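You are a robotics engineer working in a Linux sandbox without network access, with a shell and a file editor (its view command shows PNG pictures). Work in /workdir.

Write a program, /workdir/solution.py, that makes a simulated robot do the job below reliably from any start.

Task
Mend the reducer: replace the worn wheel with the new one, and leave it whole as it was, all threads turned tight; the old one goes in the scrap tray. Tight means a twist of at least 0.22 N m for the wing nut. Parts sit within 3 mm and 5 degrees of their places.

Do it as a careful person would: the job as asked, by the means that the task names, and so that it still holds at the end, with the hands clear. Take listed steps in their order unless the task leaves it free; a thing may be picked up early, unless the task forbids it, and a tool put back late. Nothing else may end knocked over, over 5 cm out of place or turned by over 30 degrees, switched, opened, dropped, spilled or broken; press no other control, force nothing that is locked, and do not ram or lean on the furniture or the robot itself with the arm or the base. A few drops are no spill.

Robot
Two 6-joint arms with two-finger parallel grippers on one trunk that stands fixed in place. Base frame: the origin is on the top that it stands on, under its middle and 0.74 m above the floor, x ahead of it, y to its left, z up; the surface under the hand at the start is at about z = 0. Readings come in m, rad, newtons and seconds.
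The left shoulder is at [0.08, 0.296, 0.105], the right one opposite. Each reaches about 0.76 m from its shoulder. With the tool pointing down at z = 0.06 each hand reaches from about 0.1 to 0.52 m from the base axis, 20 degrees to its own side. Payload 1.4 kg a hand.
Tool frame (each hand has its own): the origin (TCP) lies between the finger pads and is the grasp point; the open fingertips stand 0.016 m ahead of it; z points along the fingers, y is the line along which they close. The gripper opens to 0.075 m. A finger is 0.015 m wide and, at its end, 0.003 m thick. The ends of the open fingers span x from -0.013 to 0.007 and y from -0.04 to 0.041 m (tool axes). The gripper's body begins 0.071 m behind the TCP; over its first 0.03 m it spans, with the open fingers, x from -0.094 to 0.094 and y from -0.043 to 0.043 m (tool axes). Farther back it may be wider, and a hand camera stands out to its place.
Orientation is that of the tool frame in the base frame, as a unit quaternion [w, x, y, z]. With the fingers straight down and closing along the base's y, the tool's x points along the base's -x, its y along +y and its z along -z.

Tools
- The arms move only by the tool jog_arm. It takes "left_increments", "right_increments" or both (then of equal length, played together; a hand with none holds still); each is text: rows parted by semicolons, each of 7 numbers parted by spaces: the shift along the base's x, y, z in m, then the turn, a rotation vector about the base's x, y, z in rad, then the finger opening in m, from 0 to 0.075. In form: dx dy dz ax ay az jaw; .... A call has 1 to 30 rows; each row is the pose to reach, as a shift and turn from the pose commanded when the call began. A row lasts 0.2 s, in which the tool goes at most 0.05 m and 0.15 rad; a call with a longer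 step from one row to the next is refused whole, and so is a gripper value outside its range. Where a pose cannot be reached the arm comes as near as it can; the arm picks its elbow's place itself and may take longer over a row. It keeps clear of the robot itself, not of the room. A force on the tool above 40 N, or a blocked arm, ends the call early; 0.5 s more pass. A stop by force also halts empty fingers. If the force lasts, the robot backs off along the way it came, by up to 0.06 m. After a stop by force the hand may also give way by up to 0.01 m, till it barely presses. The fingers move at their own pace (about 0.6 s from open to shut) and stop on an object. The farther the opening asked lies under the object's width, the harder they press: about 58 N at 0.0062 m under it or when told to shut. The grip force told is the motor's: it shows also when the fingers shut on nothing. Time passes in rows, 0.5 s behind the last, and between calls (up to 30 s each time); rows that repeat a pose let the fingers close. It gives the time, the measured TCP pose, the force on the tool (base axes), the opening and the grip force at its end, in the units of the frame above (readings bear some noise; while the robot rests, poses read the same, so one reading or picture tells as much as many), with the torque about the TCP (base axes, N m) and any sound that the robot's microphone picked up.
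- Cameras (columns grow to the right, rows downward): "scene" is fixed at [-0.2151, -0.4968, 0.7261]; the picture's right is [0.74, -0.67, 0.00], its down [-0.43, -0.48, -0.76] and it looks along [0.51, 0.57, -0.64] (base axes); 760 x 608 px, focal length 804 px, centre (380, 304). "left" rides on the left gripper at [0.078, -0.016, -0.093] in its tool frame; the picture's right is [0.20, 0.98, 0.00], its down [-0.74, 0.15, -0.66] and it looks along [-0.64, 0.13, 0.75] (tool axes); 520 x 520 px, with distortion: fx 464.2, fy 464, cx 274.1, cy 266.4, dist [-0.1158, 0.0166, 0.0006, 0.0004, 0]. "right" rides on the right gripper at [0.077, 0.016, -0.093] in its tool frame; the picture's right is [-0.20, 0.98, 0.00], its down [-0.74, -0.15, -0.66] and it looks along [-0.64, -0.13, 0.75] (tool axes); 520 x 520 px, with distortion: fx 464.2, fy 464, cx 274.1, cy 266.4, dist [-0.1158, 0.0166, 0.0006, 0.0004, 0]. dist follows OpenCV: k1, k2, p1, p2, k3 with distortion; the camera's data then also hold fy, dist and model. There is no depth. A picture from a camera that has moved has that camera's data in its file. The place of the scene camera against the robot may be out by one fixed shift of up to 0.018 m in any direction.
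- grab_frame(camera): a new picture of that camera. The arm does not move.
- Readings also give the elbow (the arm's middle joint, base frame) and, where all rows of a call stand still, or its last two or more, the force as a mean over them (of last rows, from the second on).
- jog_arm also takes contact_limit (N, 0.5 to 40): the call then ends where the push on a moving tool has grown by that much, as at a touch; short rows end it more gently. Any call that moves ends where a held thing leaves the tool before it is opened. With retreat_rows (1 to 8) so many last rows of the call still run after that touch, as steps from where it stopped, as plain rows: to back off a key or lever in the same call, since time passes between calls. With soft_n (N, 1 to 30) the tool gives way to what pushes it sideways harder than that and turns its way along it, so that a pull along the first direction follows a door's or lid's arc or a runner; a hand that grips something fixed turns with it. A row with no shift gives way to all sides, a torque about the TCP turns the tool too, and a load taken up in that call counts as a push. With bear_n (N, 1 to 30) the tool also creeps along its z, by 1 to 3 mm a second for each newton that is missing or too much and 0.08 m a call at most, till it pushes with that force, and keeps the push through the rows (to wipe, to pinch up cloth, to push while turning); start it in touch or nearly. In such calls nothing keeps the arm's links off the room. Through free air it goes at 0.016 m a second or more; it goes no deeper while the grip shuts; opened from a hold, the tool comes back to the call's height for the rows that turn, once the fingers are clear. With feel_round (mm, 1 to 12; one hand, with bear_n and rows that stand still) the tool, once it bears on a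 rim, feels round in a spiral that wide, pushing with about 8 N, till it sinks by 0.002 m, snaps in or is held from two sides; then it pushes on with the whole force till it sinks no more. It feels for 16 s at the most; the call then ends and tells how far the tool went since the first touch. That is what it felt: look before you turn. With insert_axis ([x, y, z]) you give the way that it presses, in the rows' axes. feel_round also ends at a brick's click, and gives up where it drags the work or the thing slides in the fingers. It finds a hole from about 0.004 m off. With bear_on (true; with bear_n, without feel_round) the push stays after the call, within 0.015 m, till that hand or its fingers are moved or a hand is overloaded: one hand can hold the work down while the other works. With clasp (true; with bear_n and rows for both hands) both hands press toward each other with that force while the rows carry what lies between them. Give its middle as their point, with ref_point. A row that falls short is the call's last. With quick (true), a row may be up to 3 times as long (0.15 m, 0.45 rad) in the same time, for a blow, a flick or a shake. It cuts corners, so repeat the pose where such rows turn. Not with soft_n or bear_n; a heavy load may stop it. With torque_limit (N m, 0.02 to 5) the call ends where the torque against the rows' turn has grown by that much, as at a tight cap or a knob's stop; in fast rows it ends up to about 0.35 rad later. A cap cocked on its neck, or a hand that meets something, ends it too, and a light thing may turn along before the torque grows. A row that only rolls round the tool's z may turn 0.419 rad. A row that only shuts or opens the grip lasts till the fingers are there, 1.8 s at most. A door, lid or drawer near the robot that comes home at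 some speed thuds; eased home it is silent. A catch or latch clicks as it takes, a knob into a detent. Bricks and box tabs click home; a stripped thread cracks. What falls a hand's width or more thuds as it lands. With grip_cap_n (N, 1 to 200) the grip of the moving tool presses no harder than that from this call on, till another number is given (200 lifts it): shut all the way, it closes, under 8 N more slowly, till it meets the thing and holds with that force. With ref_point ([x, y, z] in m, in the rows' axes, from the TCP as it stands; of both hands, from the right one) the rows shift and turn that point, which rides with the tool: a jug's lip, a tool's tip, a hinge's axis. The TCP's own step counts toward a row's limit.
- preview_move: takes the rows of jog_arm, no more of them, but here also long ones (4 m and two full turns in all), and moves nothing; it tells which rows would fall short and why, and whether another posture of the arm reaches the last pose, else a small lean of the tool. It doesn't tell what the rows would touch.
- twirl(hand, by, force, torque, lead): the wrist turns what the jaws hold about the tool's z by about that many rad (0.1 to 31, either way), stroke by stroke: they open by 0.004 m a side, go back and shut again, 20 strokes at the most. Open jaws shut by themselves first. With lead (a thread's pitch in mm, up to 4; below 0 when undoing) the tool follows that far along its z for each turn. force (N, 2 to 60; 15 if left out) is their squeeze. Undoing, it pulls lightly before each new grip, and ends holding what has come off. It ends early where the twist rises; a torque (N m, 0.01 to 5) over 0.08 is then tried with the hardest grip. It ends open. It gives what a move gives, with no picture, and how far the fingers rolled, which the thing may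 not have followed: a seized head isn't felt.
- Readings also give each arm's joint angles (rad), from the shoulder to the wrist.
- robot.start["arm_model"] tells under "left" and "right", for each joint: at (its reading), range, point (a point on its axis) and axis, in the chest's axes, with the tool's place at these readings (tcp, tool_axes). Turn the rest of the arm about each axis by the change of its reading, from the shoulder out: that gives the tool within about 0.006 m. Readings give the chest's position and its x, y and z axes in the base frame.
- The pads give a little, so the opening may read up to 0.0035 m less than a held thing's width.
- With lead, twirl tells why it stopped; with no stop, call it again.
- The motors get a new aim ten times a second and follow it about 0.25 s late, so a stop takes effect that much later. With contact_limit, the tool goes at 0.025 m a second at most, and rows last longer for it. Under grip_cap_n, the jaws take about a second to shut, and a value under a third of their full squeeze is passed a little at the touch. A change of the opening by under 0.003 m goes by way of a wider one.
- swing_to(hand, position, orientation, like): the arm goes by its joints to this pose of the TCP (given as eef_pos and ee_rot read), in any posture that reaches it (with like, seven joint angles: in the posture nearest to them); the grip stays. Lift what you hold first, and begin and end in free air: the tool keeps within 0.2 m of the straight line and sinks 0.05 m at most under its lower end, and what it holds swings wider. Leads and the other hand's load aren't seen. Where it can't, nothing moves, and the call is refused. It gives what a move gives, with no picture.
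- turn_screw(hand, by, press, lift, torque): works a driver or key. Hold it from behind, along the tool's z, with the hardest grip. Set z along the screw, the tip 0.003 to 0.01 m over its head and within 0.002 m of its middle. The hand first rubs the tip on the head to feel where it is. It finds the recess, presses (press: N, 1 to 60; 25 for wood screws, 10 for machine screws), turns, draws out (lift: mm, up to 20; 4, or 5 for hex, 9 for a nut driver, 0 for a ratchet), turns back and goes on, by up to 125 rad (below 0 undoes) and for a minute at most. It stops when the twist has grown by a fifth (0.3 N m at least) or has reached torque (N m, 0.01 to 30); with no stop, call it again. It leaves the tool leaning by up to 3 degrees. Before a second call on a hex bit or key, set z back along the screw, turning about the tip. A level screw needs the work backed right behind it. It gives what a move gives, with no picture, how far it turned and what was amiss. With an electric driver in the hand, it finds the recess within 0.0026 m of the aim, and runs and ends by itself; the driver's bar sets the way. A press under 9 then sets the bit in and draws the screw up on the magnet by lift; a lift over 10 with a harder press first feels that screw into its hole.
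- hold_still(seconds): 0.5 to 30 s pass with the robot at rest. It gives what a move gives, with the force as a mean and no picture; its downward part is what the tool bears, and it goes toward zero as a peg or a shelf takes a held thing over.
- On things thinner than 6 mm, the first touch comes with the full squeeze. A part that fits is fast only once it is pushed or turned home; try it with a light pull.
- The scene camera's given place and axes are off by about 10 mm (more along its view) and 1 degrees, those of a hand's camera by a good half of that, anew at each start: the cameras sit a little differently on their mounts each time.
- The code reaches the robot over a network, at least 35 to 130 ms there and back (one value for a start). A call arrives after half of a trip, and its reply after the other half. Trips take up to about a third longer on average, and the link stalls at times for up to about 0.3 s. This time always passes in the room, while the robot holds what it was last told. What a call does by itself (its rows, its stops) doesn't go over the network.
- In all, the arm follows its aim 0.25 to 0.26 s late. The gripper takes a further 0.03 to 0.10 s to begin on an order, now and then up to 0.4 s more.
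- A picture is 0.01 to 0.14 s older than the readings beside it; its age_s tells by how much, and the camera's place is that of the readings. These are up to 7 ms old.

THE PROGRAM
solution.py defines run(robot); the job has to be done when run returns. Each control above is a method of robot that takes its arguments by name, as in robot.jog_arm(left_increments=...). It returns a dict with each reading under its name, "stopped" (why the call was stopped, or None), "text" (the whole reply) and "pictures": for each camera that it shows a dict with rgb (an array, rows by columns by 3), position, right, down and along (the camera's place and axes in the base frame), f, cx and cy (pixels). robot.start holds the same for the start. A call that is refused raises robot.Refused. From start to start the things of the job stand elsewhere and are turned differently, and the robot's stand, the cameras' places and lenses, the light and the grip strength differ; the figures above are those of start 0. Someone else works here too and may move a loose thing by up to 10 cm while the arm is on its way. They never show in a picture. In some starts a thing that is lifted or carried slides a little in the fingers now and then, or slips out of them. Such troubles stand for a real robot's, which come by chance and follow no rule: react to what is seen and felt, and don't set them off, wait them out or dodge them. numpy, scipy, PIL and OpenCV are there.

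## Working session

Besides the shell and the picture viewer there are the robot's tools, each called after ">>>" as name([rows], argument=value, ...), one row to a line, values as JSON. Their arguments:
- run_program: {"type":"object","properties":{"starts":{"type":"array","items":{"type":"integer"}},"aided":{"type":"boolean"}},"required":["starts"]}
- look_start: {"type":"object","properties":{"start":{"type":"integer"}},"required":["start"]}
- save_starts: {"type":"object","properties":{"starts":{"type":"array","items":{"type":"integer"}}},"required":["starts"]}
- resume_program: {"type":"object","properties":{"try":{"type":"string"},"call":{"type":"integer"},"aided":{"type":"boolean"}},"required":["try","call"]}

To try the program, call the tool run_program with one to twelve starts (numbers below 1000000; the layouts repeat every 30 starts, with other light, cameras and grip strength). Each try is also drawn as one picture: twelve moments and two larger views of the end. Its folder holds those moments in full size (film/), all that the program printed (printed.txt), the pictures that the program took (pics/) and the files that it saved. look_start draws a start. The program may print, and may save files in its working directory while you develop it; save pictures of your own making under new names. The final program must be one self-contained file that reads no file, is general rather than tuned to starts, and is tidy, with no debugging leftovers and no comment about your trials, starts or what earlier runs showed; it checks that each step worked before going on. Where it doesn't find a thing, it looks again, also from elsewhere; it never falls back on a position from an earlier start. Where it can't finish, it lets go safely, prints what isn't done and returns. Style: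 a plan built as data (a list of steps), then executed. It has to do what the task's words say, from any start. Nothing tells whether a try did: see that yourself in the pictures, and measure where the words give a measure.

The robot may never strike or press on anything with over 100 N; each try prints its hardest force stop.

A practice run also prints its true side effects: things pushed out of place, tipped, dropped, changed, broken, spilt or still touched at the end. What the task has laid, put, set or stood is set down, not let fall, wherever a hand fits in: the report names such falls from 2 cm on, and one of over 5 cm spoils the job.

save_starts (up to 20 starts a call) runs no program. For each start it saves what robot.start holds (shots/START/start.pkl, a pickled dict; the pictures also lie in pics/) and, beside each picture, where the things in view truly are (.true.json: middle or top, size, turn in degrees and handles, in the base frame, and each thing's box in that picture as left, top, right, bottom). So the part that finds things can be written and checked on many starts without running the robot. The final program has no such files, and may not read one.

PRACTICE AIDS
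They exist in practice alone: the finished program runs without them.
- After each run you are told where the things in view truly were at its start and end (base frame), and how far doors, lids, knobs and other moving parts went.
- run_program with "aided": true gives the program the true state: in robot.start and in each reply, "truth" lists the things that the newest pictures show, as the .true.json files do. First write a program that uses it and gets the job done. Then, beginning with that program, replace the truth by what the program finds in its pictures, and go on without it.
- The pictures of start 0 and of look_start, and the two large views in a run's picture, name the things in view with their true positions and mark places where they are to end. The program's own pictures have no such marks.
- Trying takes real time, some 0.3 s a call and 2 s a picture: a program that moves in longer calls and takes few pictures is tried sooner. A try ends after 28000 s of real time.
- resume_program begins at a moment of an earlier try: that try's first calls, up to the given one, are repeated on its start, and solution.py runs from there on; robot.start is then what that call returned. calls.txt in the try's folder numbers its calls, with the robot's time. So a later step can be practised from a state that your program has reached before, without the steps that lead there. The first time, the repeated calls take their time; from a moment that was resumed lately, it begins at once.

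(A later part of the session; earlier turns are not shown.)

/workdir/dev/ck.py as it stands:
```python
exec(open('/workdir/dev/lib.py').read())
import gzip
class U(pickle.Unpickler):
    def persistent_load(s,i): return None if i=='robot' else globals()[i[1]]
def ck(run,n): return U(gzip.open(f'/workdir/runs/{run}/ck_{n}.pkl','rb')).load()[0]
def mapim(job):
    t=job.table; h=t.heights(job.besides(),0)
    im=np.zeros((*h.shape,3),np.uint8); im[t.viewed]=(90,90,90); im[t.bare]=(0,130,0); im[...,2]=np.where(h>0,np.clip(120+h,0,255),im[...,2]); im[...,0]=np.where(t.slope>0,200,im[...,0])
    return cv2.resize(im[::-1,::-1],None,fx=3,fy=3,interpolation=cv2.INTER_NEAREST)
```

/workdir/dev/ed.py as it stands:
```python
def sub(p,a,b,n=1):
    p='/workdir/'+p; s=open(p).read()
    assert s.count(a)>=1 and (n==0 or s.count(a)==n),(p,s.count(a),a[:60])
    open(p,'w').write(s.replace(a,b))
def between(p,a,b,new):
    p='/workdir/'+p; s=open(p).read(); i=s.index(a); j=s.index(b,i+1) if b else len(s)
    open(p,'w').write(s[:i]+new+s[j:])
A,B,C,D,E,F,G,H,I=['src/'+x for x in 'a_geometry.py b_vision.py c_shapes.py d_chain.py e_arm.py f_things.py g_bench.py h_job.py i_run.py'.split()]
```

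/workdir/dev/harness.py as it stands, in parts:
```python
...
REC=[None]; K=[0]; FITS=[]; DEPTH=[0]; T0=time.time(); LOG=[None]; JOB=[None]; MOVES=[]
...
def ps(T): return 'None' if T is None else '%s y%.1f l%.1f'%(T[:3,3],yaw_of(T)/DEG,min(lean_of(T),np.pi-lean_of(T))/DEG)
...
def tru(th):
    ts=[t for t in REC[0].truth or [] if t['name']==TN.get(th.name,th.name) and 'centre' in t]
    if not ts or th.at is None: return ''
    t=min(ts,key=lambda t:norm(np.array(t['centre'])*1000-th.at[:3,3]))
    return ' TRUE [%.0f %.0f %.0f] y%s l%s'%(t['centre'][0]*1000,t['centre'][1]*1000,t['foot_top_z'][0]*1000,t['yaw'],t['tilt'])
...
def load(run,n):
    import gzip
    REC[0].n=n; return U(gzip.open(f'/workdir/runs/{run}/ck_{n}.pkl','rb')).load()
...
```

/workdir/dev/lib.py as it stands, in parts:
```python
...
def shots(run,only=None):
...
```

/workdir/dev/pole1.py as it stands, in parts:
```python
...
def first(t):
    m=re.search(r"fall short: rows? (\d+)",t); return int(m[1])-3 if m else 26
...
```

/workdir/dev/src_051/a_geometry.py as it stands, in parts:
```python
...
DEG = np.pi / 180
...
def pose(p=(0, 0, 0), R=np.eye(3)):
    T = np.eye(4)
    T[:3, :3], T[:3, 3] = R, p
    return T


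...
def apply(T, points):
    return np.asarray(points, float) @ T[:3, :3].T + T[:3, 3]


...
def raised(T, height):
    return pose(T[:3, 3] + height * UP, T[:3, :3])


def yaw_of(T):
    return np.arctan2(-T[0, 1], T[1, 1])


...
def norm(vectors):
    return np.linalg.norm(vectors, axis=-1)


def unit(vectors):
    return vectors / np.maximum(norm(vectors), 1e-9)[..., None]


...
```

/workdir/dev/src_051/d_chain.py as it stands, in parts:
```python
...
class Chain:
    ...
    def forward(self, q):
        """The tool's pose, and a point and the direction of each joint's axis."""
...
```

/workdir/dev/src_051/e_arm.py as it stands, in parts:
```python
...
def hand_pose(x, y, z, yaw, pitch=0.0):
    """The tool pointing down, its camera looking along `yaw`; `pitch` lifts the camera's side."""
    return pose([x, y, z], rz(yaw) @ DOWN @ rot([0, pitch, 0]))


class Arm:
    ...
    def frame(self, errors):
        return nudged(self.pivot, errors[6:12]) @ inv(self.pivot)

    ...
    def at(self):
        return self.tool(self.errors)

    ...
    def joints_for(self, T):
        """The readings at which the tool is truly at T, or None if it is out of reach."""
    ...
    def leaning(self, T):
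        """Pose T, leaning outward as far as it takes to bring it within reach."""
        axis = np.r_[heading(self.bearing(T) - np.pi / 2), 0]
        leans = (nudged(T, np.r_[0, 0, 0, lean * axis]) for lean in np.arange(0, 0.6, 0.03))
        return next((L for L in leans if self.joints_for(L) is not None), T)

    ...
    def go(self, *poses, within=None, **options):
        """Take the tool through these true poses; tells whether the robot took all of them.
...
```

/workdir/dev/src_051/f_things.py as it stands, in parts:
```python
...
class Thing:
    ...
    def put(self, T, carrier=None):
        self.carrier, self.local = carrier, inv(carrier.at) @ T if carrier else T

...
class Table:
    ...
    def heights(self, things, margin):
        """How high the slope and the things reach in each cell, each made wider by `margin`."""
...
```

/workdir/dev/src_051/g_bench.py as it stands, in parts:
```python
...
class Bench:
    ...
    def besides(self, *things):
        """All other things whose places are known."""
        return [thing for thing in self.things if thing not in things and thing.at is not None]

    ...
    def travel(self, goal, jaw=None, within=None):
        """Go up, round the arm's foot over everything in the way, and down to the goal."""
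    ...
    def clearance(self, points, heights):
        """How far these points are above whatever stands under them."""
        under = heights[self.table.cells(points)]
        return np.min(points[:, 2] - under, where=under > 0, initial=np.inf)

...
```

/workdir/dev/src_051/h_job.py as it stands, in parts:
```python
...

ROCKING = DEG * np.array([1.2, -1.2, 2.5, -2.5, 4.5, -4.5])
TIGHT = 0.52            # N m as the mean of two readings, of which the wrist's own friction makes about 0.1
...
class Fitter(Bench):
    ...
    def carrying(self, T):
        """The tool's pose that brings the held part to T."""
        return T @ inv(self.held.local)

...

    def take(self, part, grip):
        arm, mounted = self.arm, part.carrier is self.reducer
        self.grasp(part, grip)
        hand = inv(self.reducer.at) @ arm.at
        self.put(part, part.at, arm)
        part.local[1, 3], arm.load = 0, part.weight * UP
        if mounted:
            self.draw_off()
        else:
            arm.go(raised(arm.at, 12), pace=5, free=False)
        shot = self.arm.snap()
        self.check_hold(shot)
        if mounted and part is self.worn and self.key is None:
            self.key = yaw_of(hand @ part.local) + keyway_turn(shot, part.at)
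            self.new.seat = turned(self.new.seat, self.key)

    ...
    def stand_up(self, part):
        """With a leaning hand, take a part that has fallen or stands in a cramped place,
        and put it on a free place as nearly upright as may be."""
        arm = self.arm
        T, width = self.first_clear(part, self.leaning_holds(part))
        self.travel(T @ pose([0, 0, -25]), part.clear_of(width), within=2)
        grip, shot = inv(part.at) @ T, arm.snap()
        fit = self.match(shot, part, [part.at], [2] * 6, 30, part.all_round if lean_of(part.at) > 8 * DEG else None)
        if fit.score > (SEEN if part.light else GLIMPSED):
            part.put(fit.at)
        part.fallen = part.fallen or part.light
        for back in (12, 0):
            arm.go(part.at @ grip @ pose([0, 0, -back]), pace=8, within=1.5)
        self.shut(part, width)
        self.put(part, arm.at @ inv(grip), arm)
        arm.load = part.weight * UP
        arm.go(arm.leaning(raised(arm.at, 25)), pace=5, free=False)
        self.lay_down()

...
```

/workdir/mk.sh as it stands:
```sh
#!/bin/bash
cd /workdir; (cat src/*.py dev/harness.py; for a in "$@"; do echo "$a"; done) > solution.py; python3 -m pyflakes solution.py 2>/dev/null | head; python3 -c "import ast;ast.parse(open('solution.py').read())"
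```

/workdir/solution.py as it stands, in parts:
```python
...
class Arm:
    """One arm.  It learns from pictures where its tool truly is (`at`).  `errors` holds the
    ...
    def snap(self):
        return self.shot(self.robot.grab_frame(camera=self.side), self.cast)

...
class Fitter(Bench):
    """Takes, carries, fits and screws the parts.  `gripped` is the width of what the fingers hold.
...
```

View /workdir/pics/a.png

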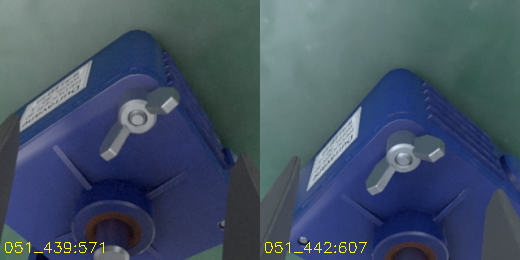

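>>> run_program(starts=[443,445,446,447,448,449,450,451,452,453,457,461])

```text
start 443: the program ran to its end; ended at 864 s after 714 calls; force stops 0; side effects: none; picture: runs/052_start443/film.png
truly, at the start (base frame, m): keyed shaft middle [0.22, 0.05, 0.047], turned -180.0 degrees; new wheel middle [0.063, 0.155, 0.016], turned 44.0 degrees; side cover middle [0.22, 0.05, 0.061], turned -90.0 degrees; wing nut middle [0.18, 0.09, 0.069], turned -90.0 degrees; wing nut middle [0.26, 0.01, 0.069], turned -90.0 degrees; scrap tray top [0.254, -0.185, 0.004], turned 46.0 degrees; scrap tray middle [0.254, -0.185, 0.018], turned 46.0 degrees; leaflet middle [0.551, 0.084, 0.133], turned -92.0 degrees; reducer housing middle [0.227, 0.04, 0.036], turned -90.0 degrees
truly, at the end (base frame, m): keyed shaft middle [0.22, 0.05, 0.047], turned 177.0 degrees; side cover middle [0.22, 0.05, 0.061], turned -90.0 degrees; wing nut middle [0.18, 0.09, 0.069], turned 77.0 degrees; wing nut middle [0.26, 0.01, 0.069], turned 76.0 degrees; worn wheel middle [0.252, -0.188, 0.02], turned 96.0 degrees; scrap tray middle [0.254, -0.185, 0.018], turned 46.0 degrees; reducer housing middle [0.227, 0.04, 0.036], turned -90.0 degrees; leaflet middle [0.551, 0.084, 0.133], turned -92.0 degrees
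fit the new wheel: the left hand does not get to its place
fit the new wheel: the left hand does not get to its place
The reducer is mended.

start 445: the program ran to its end; ended at 793 s after 572 calls; force stops 0; side effects: none; picture: runs/052_start445/film.png
truly, at the start (base frame, m): keyed shaft middle [0.22, 0.15, 0.047], turned -180.0 degrees; new wheel middle [0.286, -0.018, 0.016], turned 18.0 degrees; side cover middle [0.22, 0.15, 0.061], turned -90.0 degrees; wing nut middle [0.18, 0.19, 0.069], turned -90.0 degrees; wing nut middle [0.26, 0.11, 0.069], turned -90.0 degrees; leaflet middle [0.527, 0.208, 0.133], turned -84.0 degrees; scrap tray middle [0.278, -0.195, 0.018], turned -116.0 degrees; reducer housing middle [0.227, 0.14, 0.036], turned -90.0 degrees
truly, at the end (base frame, m): keyed shaft middle [0.22, 0.15, 0.047], turned -180.0 degrees; side cover middle [0.22, 0.15, 0.061], turned -90.0 degrees; wing nut middle [0.18, 0.19, 0.069], turned 96.0 degrees; wing nut middle [0.26, 0.11, 0.069], turned 94.0 degrees; worn wheel middle [0.278, -0.2, 0.02], turned 104.0 degrees; scrap tray top [0.278, -0.195, 0.004], turned -116.0 degrees; scrap tray middle [0.278, -0.195, 0.018], turned -116.0 degrees; reducer housing middle [0.227, 0.14, 0.036], turned -90.0 degrees; leaflet middle [0.527, 0.208, 0.133], turned -84.0 degrees
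The reducer is mended.

start 446: the program ran to its end; ended at 781 s after 560 calls; force stops 0; side effects: none; picture: runs/052_start446/film.png
truly, at the start (base frame, m): keyed shaft middle [0.22, 0.15, 0.047], turned -180.0 degrees; new wheel middle [0.201, -0.011, 0.016], turned -89.0 degrees; side cover middle [0.22, 0.15, 0.061], turned -90.0 degrees; wing nut middle [0.18, 0.19, 0.069], turned -90.0 degrees; wing nut middle [0.26, 0.11, 0.069], turned -90.0 degrees; scrap tray top [0.259, -0.21, 0.004], turned -63.0 degrees; scrap tray middle [0.259, -0.21, 0.018], turned -63.0 degrees; reducer housing middle [0.227, 0.14, 0.036], turned -90.0 degrees; leaflet middle [0.483, 0.147, 0.133], turned -80.0 degrees
truly, at the end (base frame, m): keyed shaft middle [0.22, 0.15, 0.047], turned 180.0 degrees; side cover middle [0.22, 0.15, 0.061], turned -90.0 degrees; wing nut middle [0.18, 0.19, 0.069], turned -87.0 degrees; wing nut middle [0.26, 0.11, 0.069], turned -88.0 degrees; worn wheel middle [0.257, -0.212, 0.02], turned 97.0 degrees; scrap tray top [0.259, -0.21, 0.004], turned -63.0 degrees; scrap tray middle [0.259, -0.21, 0.018], turned -63.0 degrees; reducer housing middle [0.227, 0.14, 0.036], turned -90.0 degrees; leaflet middle [0.483, 0.147, 0.133], turned -80.0 degrees
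The reducer is mended.

start 447: the program ran to its end; ended at 832 s after 606 calls; force stops 0; side effects: none; picture: runs/052_start447/film.png
truly, at the start (base frame, m): keyed shaft middle [0.22, 0.15, 0.047], turned -180.0 degrees; new wheel middle [0.19, 0.298, 0.016], turned 60.0 degrees; side cover middle [0.22, 0.15, 0.061], turned -90.0 degrees; wing nut middle [0.18, 0.19, 0.069], turned -90.0 degrees; wing nut middle [0.26, 0.11, 0.069], turned -90.0 degrees; scrap tray top [0.311, -0.212, 0.004], turned -53.0 degrees; scrap tray middle [0.311, -0.212, 0.018], turned -53.0 degrees; leaflet middle [0.545, 0.107, 0.133], turned -91.0 degrees; reducer housing middle [0.227, 0.14, 0.036], turned -90.0 degrees
truly, at the end (base frame, m): keyed shaft middle [0.22, 0.15, 0.047], turned 180.0 degrees; side cover middle [0.219, 0.15, 0.061], turned -90.0 degrees; wing nut middle [0.26, 0.11, 0.069], turned -83.0 degrees; worn wheel middle [0.31, -0.214, 0.02], turned 87.0 degrees; scrap tray top [0.311, -0.212, 0.004], turned -53.0 degrees; scrap tray middle [0.311, -0.212, 0.018], turned -53.0 degrees; reducer housing middle [0.227, 0.14, 0.036], turned -90.0 degrees; leaflet middle [0.545, 0.107, 0.133], turned -91.0 degrees
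The reducer is mended.

start 448: the program ran to its end; ended at 880 s after 598 calls; force stops 0; side effects: none; picture: runs/052_start448/film.png
truly, at the start (base frame, m): keyed shaft middle [0.22, 0.1, 0.047], turned -180.0 degrees; new wheel middle [0.305, -0.027, 0.016], turned -1.0 degrees; side cover middle [0.22, 0.1, 0.061], turned -90.0 degrees; wing nut middle [0.18, 0.14, 0.069], turned -90.0 degrees; wing nut middle [0.26, 0.06, 0.069], turned -90.0 degrees; scrap tray top [0.32, -0.201, 0.004], turned -81.0 degrees; scrap tray middle [0.32, -0.201, 0.018], turned -81.0 degrees; leaflet middle [0.509, 0.115, 0.133], turned -82.0 degrees; reducer housing middle [0.227, 0.09, 0.036], turned -90.0 degrees
truly, at the end (base frame, m): keyed shaft middle [0.22, 0.1, 0.047], turned 180.0 degrees; side cover middle [0.22, 0.1, 0.061], turned -90.0 degrees; wing nut middle [0.26, 0.06, 0.069], turned -94.0 degrees; worn wheel middle [0.319, -0.203, 0.02], turned 108.0 degrees; scrap tray middle [0.32, -0.201, 0.018], turned -81.0 degrees; reducer housing middle [0.227, 0.091, 0.036], turned -90.0 degrees; leaflet middle [0.509, 0.115, 0.133], turned -82.0 degrees
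The reducer is mended.

start 449: the program ran to its end; ended at 799 s after 592 calls; force stops 0; side effects: none; picture: runs/052_start449/film.png
truly, at the start (base frame, m): keyed shaft middle [0.22, 0.15, 0.047], turned -180.0 degrees; new wheel middle [0.31, -0.026, 0.016], turned 51.0 degrees; side cover middle [0.22, 0.15, 0.061], turned -90.0 degrees; wing nut middle [0.18, 0.19, 0.069], turned -90.0 degrees; wing nut middle [0.26, 0.11, 0.069], turned -90.0 degrees; scrap tray top [0.357, -0.187, 0.004], turned -61.0 degrees; leaflet middle [0.488, 0.201, 0.133], turned -91.0 degrees; scrap tray middle [0.357, -0.187, 0.018], turned -61.0 degrees; reducer housing middle [0.227, 0.14, 0.036], turned -90.0 degrees
truly, at the end (base frame, m): keyed shaft middle [0.22, 0.15, 0.047], turned 180.0 degrees; side cover middle [0.22, 0.15, 0.061], turned -90.0 degrees; wing nut middle [0.18, 0.19, 0.069], turned 96.0 degrees; wing nut middle [0.26, 0.11, 0.069], turned -83.0 degrees; worn wheel middle [0.357, -0.188, 0.02], turned 109.0 degrees; scrap tray top [0.356, -0.187, 0.004], turned -61.0 degrees; reducer housing middle [0.227, 0.14, 0.036], turned -90.0 degrees; scrap tray middle [0.356, -0.187, 0.018], turned -61.0 degrees; leaflet middle [0.488, 0.201, 0.133], turned -91.0 degrees
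The reducer is mended.

start 450: the program ran to its end; ended at 854 s after 627 calls; force stops 0; side effects: none; picture: runs/052_start450/film.png
truly, at the start (base frame, m): keyed shaft middle [0.22, 0.15, 0.047], turned -180.0 degrees; new wheel middle [0.069, 0.161, 0.016], turned 97.0 degrees; side cover middle [0.22, 0.15, 0.061], turned -90.0 degrees; wing nut middle [0.18, 0.19, 0.069], turned -90.0 degrees; wing nut middle [0.26, 0.11, 0.069], turned -90.0 degrees; scrap tray top [0.194, -0.069, 0.004], turned 83.0 degrees; leaflet middle [0.49, 0.27, 0.133], turned -88.0 degrees; reducer housing middle [0.227, 0.14, 0.036], turned -90.0 degrees; scrap tray middle [0.194, -0.069, 0.018], turned 83.0 degrees
truly, at the end (base frame, m): keyed shaft middle [0.22, 0.15, 0.047], turned 180.0 degrees; side cover middle [0.22, 0.15, 0.061], turned -90.0 degrees; wing nut middle [0.18, 0.19, 0.069], turned 85.0 degrees; wing nut middle [0.26, 0.11, 0.069], turned -96.0 degrees; worn wheel middle [0.193, -0.069, 0.02], turned 163.0 degrees; scrap tray top [0.194, -0.069, 0.004], turned 83.0 degrees; reducer housing middle [0.227, 0.14, 0.036], turned -90.0 degrees; leaflet middle [0.49, 0.27, 0.133], turned -88.0 degrees; scrap tray middle [0.194, -0.069, 0.018], turned 83.0 degrees
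fit the new wheel: the new wheel has tipped in the fingers
The reducer is mended.

start 451: the program ran to its end; ended at 825 s after 618 calls; force stops 0; side effects: none; picture: runs/052_start451/film.png
truly, at the start (base frame, m): keyed shaft middle [0.22, 0.05, 0.047], turned -180.0 degrees; new wheel middle [0.057, -0.101, 0.016], turned -148.0 degrees; side cover middle [0.22, 0.05, 0.061], turned -90.0 degrees; wing nut middle [0.18, 0.09, 0.069], turned -90.0 degrees; wing nut middle [0.26, 0.01, 0.069], turned -90.0 degrees; scrap tray top [0.203, -0.211, 0.004], turned -95.0 degrees; leaflet middle [0.518, 0.091, 0.133], turned -95.0 degrees; scrap tray middle [0.203, -0.211, 0.018], turned -95.0 degrees; reducer housing middle [0.227, 0.04, 0.036], turned -90.0 degrees
truly, at the end (base frame, m): keyed shaft middle [0.22, 0.05, 0.047], turned -180.0 degrees; side cover middle [0.22, 0.05, 0.061], turned -90.0 degrees; wing nut middle [0.18, 0.09, 0.069], turned 77.0 degrees; wing nut middle [0.26, 0.01, 0.069], turned 89.0 degrees; worn wheel middle [0.206, -0.211, 0.02], turned 134.0 degrees; scrap tray middle [0.203, -0.211, 0.018], turned -95.0 degrees; reducer housing middle [0.227, 0.04, 0.036], turned -90.0 degrees; leaflet middle [0.518, 0.091, 0.133], turned -95.0 degrees
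The reducer is mended.

start 452: the program ran to its end; ended at 822 s after 562 calls; force stops 0; side effects: none; picture: runs/052_start452/film.png
truly, at the start (base frame, m): keyed shaft middle [0.22, 0.15, 0.047], turned -180.0 degrees; new wheel middle [0.108, -0.02, 0.016], turned -165.0 degrees; side cover middle [0.22, 0.15, 0.061], turned -90.0 degrees; wing nut middle [0.18, 0.19, 0.069], turned -90.0 degrees; wing nut middle [0.26, 0.11, 0.069], turned -90.0 degrees; scrap tray top [0.281, -0.206, 0.004], turned -91.0 degrees; scrap tray middle [0.281, -0.206, 0.018], turned -91.0 degrees; reducer housing middle [0.227, 0.14, 0.036], turned -90.0 degrees; leaflet middle [0.432, 0.109, 0.133], turned -91.0 degrees
truly, at the end (base frame, m): keyed shaft middle [0.22, 0.15, 0.047], turned 180.0 degrees; side cover middle [0.22, 0.15, 0.061], turned -90.0 degrees; wing nut middle [0.18, 0.19, 0.069], turned -88.0 degrees; wing nut middle [0.26, 0.11, 0.069], turned -86.0 degrees; worn wheel middle [0.282, -0.207, 0.02], turned 79.0 degrees; scrap tray middle [0.281, -0.206, 0.018], turned -91.0 degrees; reducer housing middle [0.227, 0.14, 0.036], turned -90.0 degrees; leaflet middle [0.432, 0.109, 0.133], turned -91.0 degrees
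The reducer is mended.

start 453: the program ran to its end; ended at 883 s after 633 calls; force stops 0; side effects: none; picture: runs/052_start453/film.png
truly, at the start (base frame, m): keyed shaft middle [0.17, 0.15, 0.047], turned -180.0 degrees; new wheel middle [0.247, 0.01, 0.016], turned 159.0 degrees; side cover middle [0.17, 0.15, 0.061], turned -90.0 degrees; wing nut middle [0.13, 0.19, 0.069], turned -90.0 degrees; wing nut middle [0.21, 0.11, 0.069], turned -90.0 degrees; scrap tray top [0.225, -0.121, 0.004], turned -98.0 degrees; reducer housing middle [0.177, 0.14, 0.036], turned -90.0 degrees; leaflet middle [0.456, 0.088, 0.133], turned -87.0 degrees; scrap tray middle [0.225, -0.121, 0.018], turned -98.0 degrees
truly, at the end (base frame, m): keyed shaft middle [0.171, 0.15, 0.047], turned -179.0 degrees; side cover middle [0.17, 0.15, 0.061], turned -90.0 degrees; wing nut middle [0.13, 0.19, 0.069], turned 74.0 degrees; wing nut middle [0.211, 0.111, 0.069], turned 85.0 degrees; worn wheel middle [0.225, -0.123, 0.02], turned 111.0 degrees; reducer housing middle [0.178, 0.141, 0.036], turned -89.0 degrees; scrap tray middle [0.225, -0.121, 0.018], turned -98.0 degrees; leaflet middle [0.456, 0.088, 0.133], turned -87.0 degrees
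The reducer is mended.

start 457: the program ran to its end; ended at 786 s after 554 calls; force stops 0; side effects: none; picture: runs/052_start457/film.png
truly, at the start (base frame, m): keyed shaft middle [0.22, 0.15, 0.047], turned -180.0 degrees; new wheel middle [0.085, 0.09, 0.016], turned 47.0 degrees; side cover middle [0.22, 0.15, 0.061], turned -90.0 degrees; wing nut middle [0.18, 0.19, 0.069], turned -90.0 degrees; wing nut middle [0.26, 0.11, 0.069], turned -90.0 degrees; scrap tray top [0.203, -0.103, 0.004], turned -73.0 degrees; leaflet middle [0.473, 0.246, 0.133], turned -104.0 degrees; reducer housing middle [0.227, 0.14, 0.036], turned -90.0 degrees; scrap tray middle [0.203, -0.103, 0.018], turned -73.0 degrees
truly, at the end (base frame, m): keyed shaft middle [0.22, 0.15, 0.047], turned 180.0 degrees; side cover middle [0.22, 0.15, 0.061], turned -90.0 degrees; wing nut middle [0.18, 0.19, 0.069], turned 89.0 degrees; wing nut middle [0.26, 0.11, 0.069], turned 102.0 degrees; worn wheel middle [0.202, -0.105, 0.02], turned 146.0 degrees; scrap tray top [0.203, -0.103, 0.004], turned -73.0 degrees; reducer housing middle [0.227, 0.14, 0.036], turned -90.0 degrees; leaflet middle [0.473, 0.246, 0.133], turned -104.0 degrees; scrap tray middle [0.203, -0.103, 0.018], turned -73.0 degrees
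The reducer is mended.

start 461: the program ran to its end; ended at 945 s after 698 calls; force stops 0; side effects: none; picture: runs/052_start461/film.png
truly, at the start (base frame, m): keyed shaft middle [0.17, 0.2, 0.047], turned -180.0 degrees; new wheel middle [0.141, 0.01, 0.016], turned -69.0 degrees; side cover middle [0.17, 0.2, 0.061], turned -90.0 degrees; wing nut middle [0.13, 0.24, 0.069], turned -90.0 degrees; wing nut middle [0.21, 0.16, 0.069], turned -90.0 degrees; scrap tray top [0.289, -0.135, 0.004], turned -74.0 degrees; leaflet middle [0.406, 0.234, 0.133], turned -100.0 degrees; reducer housing middle [0.177, 0.19, 0.036], turned -90.0 degrees; scrap tray middle [0.289, -0.135, 0.018], turned -74.0 degrees
truly, at the end (base frame, m): keyed shaft middle [0.173, 0.198, 0.047], turned -178.0 degrees; side cover middle [0.173, 0.199, 0.061], turned -88.0 degrees; wing nut middle [0.132, 0.237, 0.069], turned 89.0 degrees; wing nut middle [0.215, 0.159, 0.069], turned 85.0 degrees; worn wheel middle [0.284, -0.136, 0.02], turned 55.0 degrees; scrap tray top [0.289, -0.135, 0.004], turned -74.0 degrees; leaflet middle [0.406, 0.234, 0.133], turned -100.0 degrees; reducer housing middle [0.181, 0.189, 0.036], turned -88.0 degrees; scrap tray middle [0.289, -0.135, 0.018], turned -74.0 degrees
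The reducer is mended.
```

```bash
cd /workdir; awk '/===== 10/{f=1} f' runs/050_start270/log.txt | grep -v preview | sed -n '7,22p' | cut -c1-190; python3 - <<'EOF'
exec(open('dev/ck.py').read())
import re
run='050_start270'; L=open(f'runs/{run}/log.txt').read()
n0=int(re.search(r'\[(\d+) \d+s\] ===== 10',L)[1]); n1=int(re.search(r'\[(\d+) \d+s\]\s+!!!! TROUBLE the new wheel has tipped',L)[1])
j=ck(run,n0); arm=j.main
print('reducer',j.reducer.at[:3,3],'errors',arm.errors[:6]/DEG)
for m in pickle.load(open(f'runs/{run}/moves.pkl','rb')):
    if n1-6<=m['n']<=n1: print(m['n'],m['F'],[arm.chain.forward(q+arm.errors[:6])[0][:3,3].round(0) for q in m['path'] if not np.isscalar(q)])
print(n1)
EOF
```

```text
[237 377s]  recognise True sc 0.80/0.81/0.54/0.81/0.80/0.54 n217 new wheel [ 69.3 166.6  -0.4] y99.0 l0.0 TRUE [69 161 0] y97.0 l0
[237 377s] find True new wheel [ 69.3 166.6  -0.4] y99.0 l0.0
[261 377s] next_leg cost 0.8 grip 190 goal [220.7 159.3  18. ] y-178.2 l0.0 reducer new wheel [ 69.3 166.6  -0.4] y99.0 l0.0
[261 377s] take new wheel 3.32 ...
[262 380s]   travel  left hand [ 69.  165.1  58.3] y-71.6 l0.1 w 44.9 calls 1
[263 380s]   follow True sc 0.78 n215 new wheel [ 69.3 167.    0.1] y98.9 l0.0 TRUE [69 161 0] y97.0 l0
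[265 382s]   follow True sc 0.80 n196 new wheel [ 69.4 166.9   0.4] y99.1 l0.0 TRUE [69 161 0] y97.0 l0
[268 385s]   shut  left hand [ 69.4 166.7  33.7] y-70.3 l0.1 w 29.0 calls 1 new wheel [ 69.4 166.9   0.4] y99.1 l0.0
[268 385s]  grasp  new wheel [ 69.4 166.9   0.4] y99.1 l0.0
[270 387s]  check_hold  sc 0.85/0.85/0.85/0.85/0.84/0.85 n175 local [ 0.7 -0.1 33.2] rot [0.  0.2] new wheel [ 69.3 168.2  11.1] y99.1 l0.1 TRUE [69 161 10] y97.0 l0
[270 387s] take  new wheel [ 69.3 168.2  11.1] y99.1 l0.1
[270 387s] slide_on new wheel [220.7 159.3  18. ] y-178.2 l0.0 ...
[271 391s]  travel  left hand [220.4 159.3 135.8] y12.0 l0.6 w 29.0 calls 1
[272 391s]  check_hold  sc 0.26/0.55/0.53/0.52/0.57/0.55 n174 local [-9.2 -0.  32.6] rot [23.1 -0.1] new wheel [229.3 161.5 103.2] y-175.6 l23.7 TRUE [224 151 87] y-179.0 l24
[272 391s]  !!!! TROUBLE the new wheel has tipped in the fingers
[272 391s] recover  ...
reducer [220.77 159.44   0.  ] errors [ 0.02 -0.08  0.29  0.2   3.86 -4.41]
266 [0.0, -0.2, 3.5] [array([ 70., 167.,  34.])]
267 [0.7, -1.3, -0.4] [array([ 69., 167.,  34.])]
268 [-1.4, -1.5, 0.3] []
269 [1.2, 0.1, -6.6] [array([ 69., 167.,  46.])]
271 [-3.1, 1.2, -6.2] [array([197., 151., 140.]), array([221., 159., 140.]), array([221., 159., 139.])]
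272
```

```bash
cd /workdir && cat > dev/t_way.py <<'EOF'
exec(open('dev/ck.py').read())
import re
def sim(run,verbose=False):
    """least clearance of the carried new wheel on its planned way to the shaft"""
    L=open(f'runs/{run}/log.txt').read()
    n0=int(re.search(r'\[(\d+) \d+s\] ===== 10',L)[1]); n1=int(re.search(r'\[(\d+) \d+s\] slide_on new wheel',L)[1])
    j=ck(run,n0); arm=j.arm=j.main; s=shots(run,[n1])[n1]; arm.q=s.q; arm.width=29; part=j.new; j.put(part,s.things['new wheel'],arm)
    got=[]; arm.go=lambda *p,**k: got.extend(T for T in p if not np.isscalar(T))
    j.travel(j.carrying(j.reducer.at@raised(part.seat,88)))
    qs=[arm.q]+[arm.joints_for(T) for T in got]; H=j.table.heights(j.besides(part),0); least=np.inf
    for a,b in zip(qs,qs[1:]):
        for q in np.linspace(a,b,12):
            T=arm.frame(arm.errors)@arm.chain.forward(q+arm.errors[:6])[0]
            least=min(least,j.clearance(apply(T@part.local,part.hull),H))
    if verbose: print([tuple(int(v) for v in T[:3,3]) for T in got])
    return least
print(sim('050_start270',True),sim('049_start293',True))
o=[]
for d in sorted(glob.glob('runs/049_*')+glob.glob('runs/050_*')):
    try: o.append('%s:%.0f'%(d.split('start')[1],sim(d[5:])))
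    except Exception as e: o.append(d[5:]+'?')
print(*o)
EOF
python3 dev/t_way.py
```

```text
[(69, 167, 86), (69, 167, 86), (86, 157, 86), (105, 150, 86), (126, 146, 102), (148, 144, 102), (172, 145, 140), (196, 150, 140), (221, 159, 140), (221, 159, 139)]
[(63, 159, 89), (63, 159, 89), (75, 140, 89), (89, 123, 89), (106, 107, 89), (125, 92, 105), (146, 79, 125), (170, 69, 142), (195, 60, 143), (222, 54, 143), (222, 54, 142)]
17.319061088197884 17.422162885710108
161:17 191:17 293:17 321:17 392:18 393:16 397:17 401:17 102:17 142:17 144:18 158:18 224:17 265:17 270:17 279:17 321:17 325:17 382:17 96:17
```

```bash
cd /workdir && cmp solution.py dev/final_051.py; grep "===== 10" runs/050_start270/log.txt; ls runs/050_start270/ck_* | tr '\n' ' '; cat > dev/chunk.py <<'EOF'
_slide_on=Fitter.slide_on; _send=Arm.send
def slide_on(s,goal):
    def send(a,aims,**k):
        print('rows',len(aims),[tuple(int(v) for v in T[:3,3]) for T,_ in aims] if CUTS[0]==2 else '')
        for i,j in zip([0]+CUTS,CUTS+[99]):
            if not aims[i:j]: break
            _send(a,aims[i:j],**k); F=REC[0].last['left_force']; a.snap(); t=tru(s.new)
            if SCENE: s.robot.grab_frame(camera='scene')
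            print(j,ps(s.new.at),t,F)
        return True
    Arm.send=send
    s.travel(s.carrying(s.reducer.at@raised(s.new.seat,88)))
    raise SystemExit
Fitter.slide_on=slide_on
_run=run
def run(robot):
    try: _run(robot)
    except SystemExit: pass
EOF
N=$(grep "===== 10" runs/050_start270/log.txt | sed 's/^\[\([0-9]*\).*/\1/'); ./mk.sh "RESUME=('050_start270',$N)" "CUTS=[2,4,6,8,10,12,14,16];SCENE=1" "$(cat dev/chunk.py)"; echo $N
```

```text
[233 370s] ===== 10 fit the new wheel
runs/050_start270/ck_0.pkl runs/050_start270/ck_151.pkl runs/050_start270/ck_177.pkl runs/050_start270/ck_20.pkl runs/050_start270/ck_202.pkl runs/050_start270/ck_233.pkl runs/050_start270/ck_32.pkl runs/050_start270/ck_322.pkl runs/050_start270/ck_35.pkl runs/050_start270/ck_357.pkl runs/050_start270/ck_38.pkl runs/050_start270/ck_388.pkl runs/050_start270/ck_415.pkl runs/050_start270/ck_44.pkl runs/050_start270/ck_470.pkl runs/050_start270/ck_496.pkl runs/050_start270/ck_546.pkl runs/050_start270/ck_97.pkl 233
```

```bash
cd /workdir && tail -22 solution.py | head -4; sed -n 231,235p runs/050_start270/calls.txt
```

```text
    except Exception: print(traceback.format_exc()[-900:]); log(traceback.format_exc())
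    finally: flush(); pickle.dump(MOVES,open('moves.pkl','wb'))
RESUME=('050_start270',233)
CUTS=[2,4,6,8,10,12,14,16];SCENE=1
231 368.6 s jog_arm
232 370.1 s jog_arm
233 370.2 s grab_frame
234 374.3 s jog_arm
235 374.4 s grab_frame
```

>>> resume_program(try="050_start270", call=233, aided=true)

```text
start 270: the program ran to its end; ended at 396 s after 63 calls; force stops 0; side effects: wg wheel is still touched; picture: runs/053_start270/film.png
truly, at the start (base frame, m): keyed shaft middle [0.22, 0.15, 0.047], turned -180.0 degrees; new wheel middle [0.069, 0.161, 0.016], turned 97.0 degrees; side cover middle [0.22, 0.15, 0.061], turned -90.0 degrees; wing nut middle [0.18, 0.19, 0.069], turned -90.0 degrees; wing nut middle [0.26, 0.11, 0.069], turned -90.0 degrees; scrap tray top [0.194, -0.069, 0.004], turned 83.0 degrees; leaflet middle [0.49, 0.27, 0.133], turned -88.0 degrees; reducer housing middle [0.227, 0.14, 0.036], turned -90.0 degrees; scrap tray middle [0.194, -0.069, 0.018], turned 83.0 degrees
truly, at the end (base frame, m): keyed shaft middle [0.22, 0.15, 0.047], turned -180.0 degrees; new wheel middle [0.225, 0.153, 0.117], turned -179.0 degrees; steel spacer middle [0.18, 0.559, 0.006], turned 19.0 degrees; side cover middle [0.297, 0.298, 0.013], turned -51.0 degrees; wing nut middle [0.276, 0.433, 0.011], turned -151.0 degrees; wing nut middle [0.222, 0.489, 0.011], turned -131.0 degrees; worn wheel middle [0.194, -0.069, 0.02], turned 163.0 degrees; scrap tray top [0.194, -0.069, 0.004], turned 83.0 degrees; reducer housing middle [0.227, 0.141, 0.036], turned -90.0 degrees; scrap tray middle [0.194, -0.069, 0.018], turned 83.0 degrees; leaflet middle [0.49, 0.27, 0.133], turned -88.0 degrees
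rows 18 [(55, 160, 73), (54, 162, 94), (54, 162, 94), (64, 155, 93), (74, 148, 91), (84, 143, 92), (95, 139, 92), (105, 137, 100), (115, 136, 108), (128, 133, 108), (141, 130, 108), (153, 131, 127), (164, 134, 146), (178, 134, 146), (192, 136, 147), (206, 140, 147), (219, 144, 147), (217, 144, 144)]
2 [ 69.7 161.5  51.9] y99.0 l1.5  TRUE [71 152 36] y98.0 l26 [1.4, -0.9, -4.8]
4 [ 76.  163.9  52.7] y104.3 l0.5  TRUE [78 154 37] y104.0 l25 [-0.4, 0.7, -5.9]
6 [ 95.5 153.8  52.3] y116.7 l0.4  TRUE [98 144 37] y116.0 l25 [-2.3, 4.3, -7.5]
8 [116.8 148.   59.1] y128.4 l0.5  TRUE [119 138 43] y127.0 l25 [-3.3, 4.0, -6.0]
10 [137.5 144.8  67.6] y140.5 l0.6  TRUE [141 135 52] y139.0 l25 [-2.7, 2.0, -6.6]
12 [160.7 144.1  84.3] y152.4 l0.6  TRUE [164 135 69] y151.0 l25 [-3.7, 2.5, -7.9]
14 [185.9 148.3 103.3] y163.9 l0.7  TRUE [190 139 88] y163.0 l25 [-0.5, -0.4, -4.5]
16 [209.3 156.5 103.8] y175.7 l0.6  TRUE [213 148 88] y175.0 l25 [-1.1, 0.2, -5.6]
99 [220.8 161.  102.3] y-178.3 l0.4  TRUE [225 153 87] y-179.0 l24 [-0.2, -0.7, -3.8]
```

```bash
cd /workdir && cp dev/final_051.py solution.py; python3 - <<'EOF'
import glob,cv2,numpy as np
P=sorted(glob.glob('runs/053_start270/pics/*.png')); sc=[p for p in P if 'scene' in p and '000' not in p]; i=P.index(sc[0]); print(P[i-2:i+1])
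ims=[cv2.resize(cv2.imread(p),(400,400),interpolation=cv2.INTER_AREA) for p in P[i-2:i]]+[cv2.resize(cv2.imread(sc[0]),(500,400),interpolation=cv2.INTER_AREA)]
cv2.imwrite('pics/a.png',np.uint8(255*(np.hstack(ims)/255.)**0.65))
EOF
```

```text
['runs/053_start270/pics/307_left.png', 'runs/053_start270/pics/309_left.png', 'runs/053_start270/pics/310_scene.png']
```

View /workdir/pics/a.png

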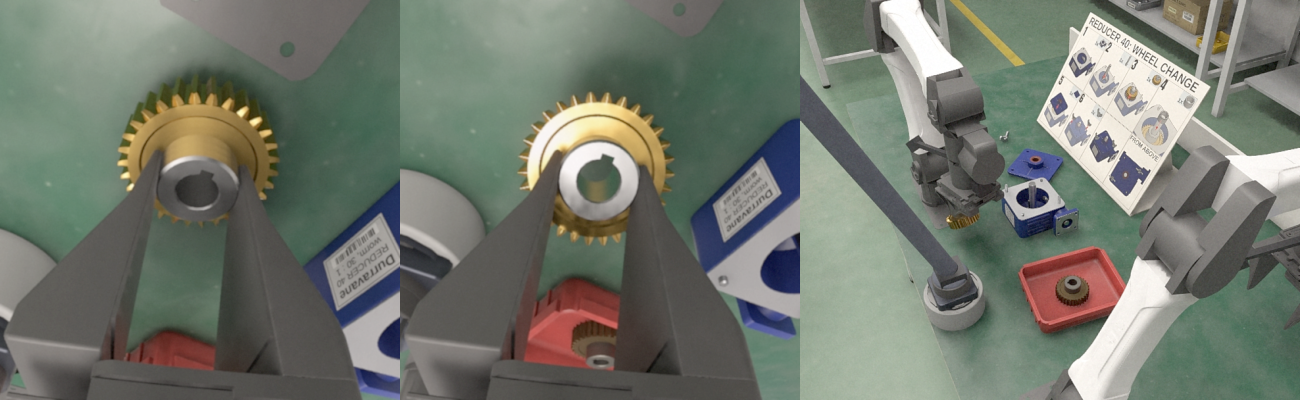

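```bash
cd /workdir && cat > dev/chunk2.py <<'EOF'
def slide_on(s,goal):
    a=s.arm; T=hand_pose(*a.at[:3,3],yaw_of(a.at))
    for z in range(5,61,5):
        a.go(raised(T,z),pace=3); F=REC[0].last['left_force']; M=REC[0].last['left_moment']; g=REC[0].last['left_grasp_force']; a.snap()
        print(z,ps(s.new.at),tru(s.new),F,M,g,a.width)
    raise SystemExit
Fitter.slide_on=slide_on
_run=run
def run(robot):
    try: _run(robot)
    except SystemExit: pass
EOF
./mk.sh "RESUME=('050_start270',233)" "$(cat dev/chunk2.py)"; for d in runs/0[345]*_start*; do s=${d##*start}; if [ $((s%30)) = 0 ] && [ -f $d/log.txt ]; then echo $d $(grep "check_hold.*new wheel" $d/log.txt | head -2 | sed 's/.*local//; s/new wheel.*TRUE//'); fi; done
```

```text
runs/031_start150 [-0.7 -0.1 33.2] rot [0.4 0.1] [69 160 10] y97.0 l0
runs/036_start240
runs/037_start240 [-4.6 0. 33.8] rot [10.2 0.1] [278 272 9] y178.0 l1
runs/038_start270 [-0.9 -0.2 33.1] rot [0.2 0.2] [69 161 10] y97.0 l0 [-8.5 -0.2 31. ] rot [20.3 0. ] [224 151 90] y-179.0 l21
runs/039_start270 [-1.3 -0.2 33.1] rot [0.3 0.4] [69 162 10] y97.0 l0
runs/045_start360 [-0.7 0. 33.3] rot [0.3 0. ] [69 160 11] y97.0 l0 [-3.1 0.1 33.6] rot [6. 0.] [223 151 99] y-180.0 l6
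runs/050_start270 [ 0.7 -0.1 33.2] rot [0. 0.2] [69 161 10] y97.0 l0 [-9.2 -0. 32.6] rot [23.1 -0.1] [224 151 87] y-179.0 l24
runs/053_start270 [-0.6 -0. 32.9] rot [ 0.2 -0.1] [69 161 10] y97.0 l0
```

>>> resume_program(try="050_start270", call=233, aided=true)

```text
start 270: the program ran to its end; ended at 401 s after 61 calls; force stops 0; side effects: wg wheel is still touched; picture: runs/054_start270/film.png
truly, at the start (base frame, m): keyed shaft middle [0.22, 0.15, 0.047], turned -180.0 degrees; new wheel middle [0.069, 0.161, 0.016], turned 97.0 degrees; side cover middle [0.22, 0.15, 0.061], turned -90.0 degrees; wing nut middle [0.18, 0.19, 0.069], turned -90.0 degrees; wing nut middle [0.26, 0.11, 0.069], turned -90.0 degrees; scrap tray top [0.194, -0.069, 0.004], turned 83.0 degrees; leaflet middle [0.49, 0.27, 0.133], turned -88.0 degrees; reducer housing middle [0.227, 0.14, 0.036], turned -90.0 degrees; scrap tray middle [0.194, -0.069, 0.018], turned 83.0 degrees
truly, at the end (base frame, m): keyed shaft middle [0.22, 0.15, 0.047], turned -180.0 degrees; new wheel middle [0.069, 0.159, 0.085], turned 97.0 degrees; side cover middle [0.297, 0.298, 0.013], turned -51.0 degrees; wing nut middle [0.276, 0.433, 0.011], turned -151.0 degrees; worn wheel middle [0.194, -0.069, 0.02], turned 163.0 degrees; scrap tray top [0.194, -0.069, 0.004], turned 83.0 degrees; reducer housing middle [0.227, 0.141, 0.036], turned -90.0 degrees; scrap tray middle [0.194, -0.069, 0.018], turned 83.0 degrees; leaflet middle [0.49, 0.27, 0.133], turned -88.0 degrees
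5 [ 68.6 167.6  13.8] y98.8 l0.3  TRUE [69 161 13] y97.0 l0 [-0.5, 0.6, -7.2] [-0.07, 0.03, 0.01] 57.4 29.3
10 [ 68.8 167.5  18.2] y99.0 l0.3  TRUE [69 161 17] y97.0 l1 [-2.1, -1.4, -10.8] [-0.17, 0.0, 0.06] 57.2 29.3
15 [ 68.8 167.5  18.6] y99.0 l0.5  TRUE [69 161 17] y97.0 l1 [-1.9, 0.8, -13.9] [-0.31, -0.01, 0.1] 57.5 29.3
20 [ 68.5 167.9  22.2] y98.8 l0.4  TRUE [69 160 16] y97.0 l7 [-0.4, 2.6, -16.2] [-0.33, 0.17, 0.05] 57.5 29.3
25 [ 68.3 169.4  26.2] y98.9 l0.3  TRUE [69 161 16] y97.0 l14 [-1.3, 4.4, -21.1] [-0.41, 0.19, 0.04] 57.2 29.3
30 [ 69.8 162.6  46.2] y99.0 l1.3  TRUE [70 155 32] y97.0 l22 [0.2, 0.5, -6.8] [-0.01, 0.06, 0.08] 56.6 29.0
35 [ 69.8 170.1  47.3] y98.9 l0.2  TRUE [71 160 33] y97.0 l21 [1.1, -0.8, -4.6] [-0.03, 0.06, -0.01] 57.1 29.0
40 [ 68.7 169.4  49.4] y98.8 l0.2  TRUE [70 160 35] y97.0 l21 [0.8, 1.8, -7.0] [-0.02, 0.01, 0.0] 57.1 29.0
45 [ 68.8 169.9  55.7] y98.8 l0.5  TRUE [70 161 42] y97.0 l21 [-0.6, 2.4, -7.0] [-0.02, -0.01, -0.01] 57.0 29.0
50 [ 68.9 169.3  60.3] y98.9 l0.3  TRUE [70 160 46] y97.0 l21 [-0.3, 1.4, -6.6] [0.01, 0.01, -0.03] 57.4 29.0
55 [ 69.3 169.2  66.1] y98.9 l0.3  TRUE [70 160 52] y97.0 l21 [-0.5, 0.6, -7.1] [-0.01, -0.04, 0.05] 56.8 29.0
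60 [ 67.7 167.8  71.1] y99.0 l0.5  TRUE [69 159 57] y97.0 l21 [0.5, -0.3, -7.1] [-0.02, -0.01, -0.02] 56.4 29.0
```

```bash
cd /workdir && cp dev/final_051.py solution.py
```

```text
(no output)
```

```bash
cd /workdir && diff -r dev/src_051 src && python3 - <<'EOF'
exec(open('dev/ed.py').read())
sub(H,'''    def take(self, part, grip):''','''    def lift(self, height):
        """Lift the held part off the table.  Close to an arm's base it would catch, so it is drawn aside first."""
        arm, part = self.arm, self.held
        away = min((part.at[:2, 3] - other.foot for other in self.arms), key=norm)
        aside = pose(np.r_[max(0, BASE + part.radius - norm(away)) * unit(away), 0]) @ arm.at
        way = [raised(arm.at, 4), raised(aside, 8), raised(aside, height)]
        arm.go(*map(arm.leaning, way), pace=5, free=False)

    def take(self, part, grip):''')
sub(H,'''            arm.go(raised(arm.at, 12), pace=5, free=False)
''','''            self.lift(12)
''')
sub(H,'''        arm.go(arm.leaning(raised(arm.at, 25)), pace=5, free=False)
''','''        self.lift(25)
''')
sub(H,'''ROCKING = DEG''','''BASE = 128              # how far an arm's base stands out from its foot
ROCKING = DEG''')
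EOF
diff -r dev/src_051 src; ./mk.sh UNTIL=11
```

```text
diff -r dev/src_051/h_job.py src/h_job.py
2a3
> BASE = 128              # how far an arm's base stands out from its foot
195a197,204
>     def lift(self, height):
>         """Lift the held part off the table.  Close to an arm's base it would catch, so it is drawn aside first."""
>         arm, part = self.arm, self.held
>         away = min((part.at[:2, 3] - other.foot for other in self.arms), key=norm)
>         aside = pose(np.r_[max(0, BASE + part.radius - norm(away)) * unit(away), 0]) @ arm.at
>         way = [raised(arm.at, 4), raised(aside, 8), raised(aside, height)]
>         arm.go(*map(arm.leaning, way), pace=5, free=False)
> 
205c214
<             arm.go(raised(arm.at, 12), pace=5, free=False)
---
>             self.lift(12)
314c323
<         arm.go(arm.leaning(raised(arm.at, 25)), pace=5, free=False)
---
>         self.lift(25)
```

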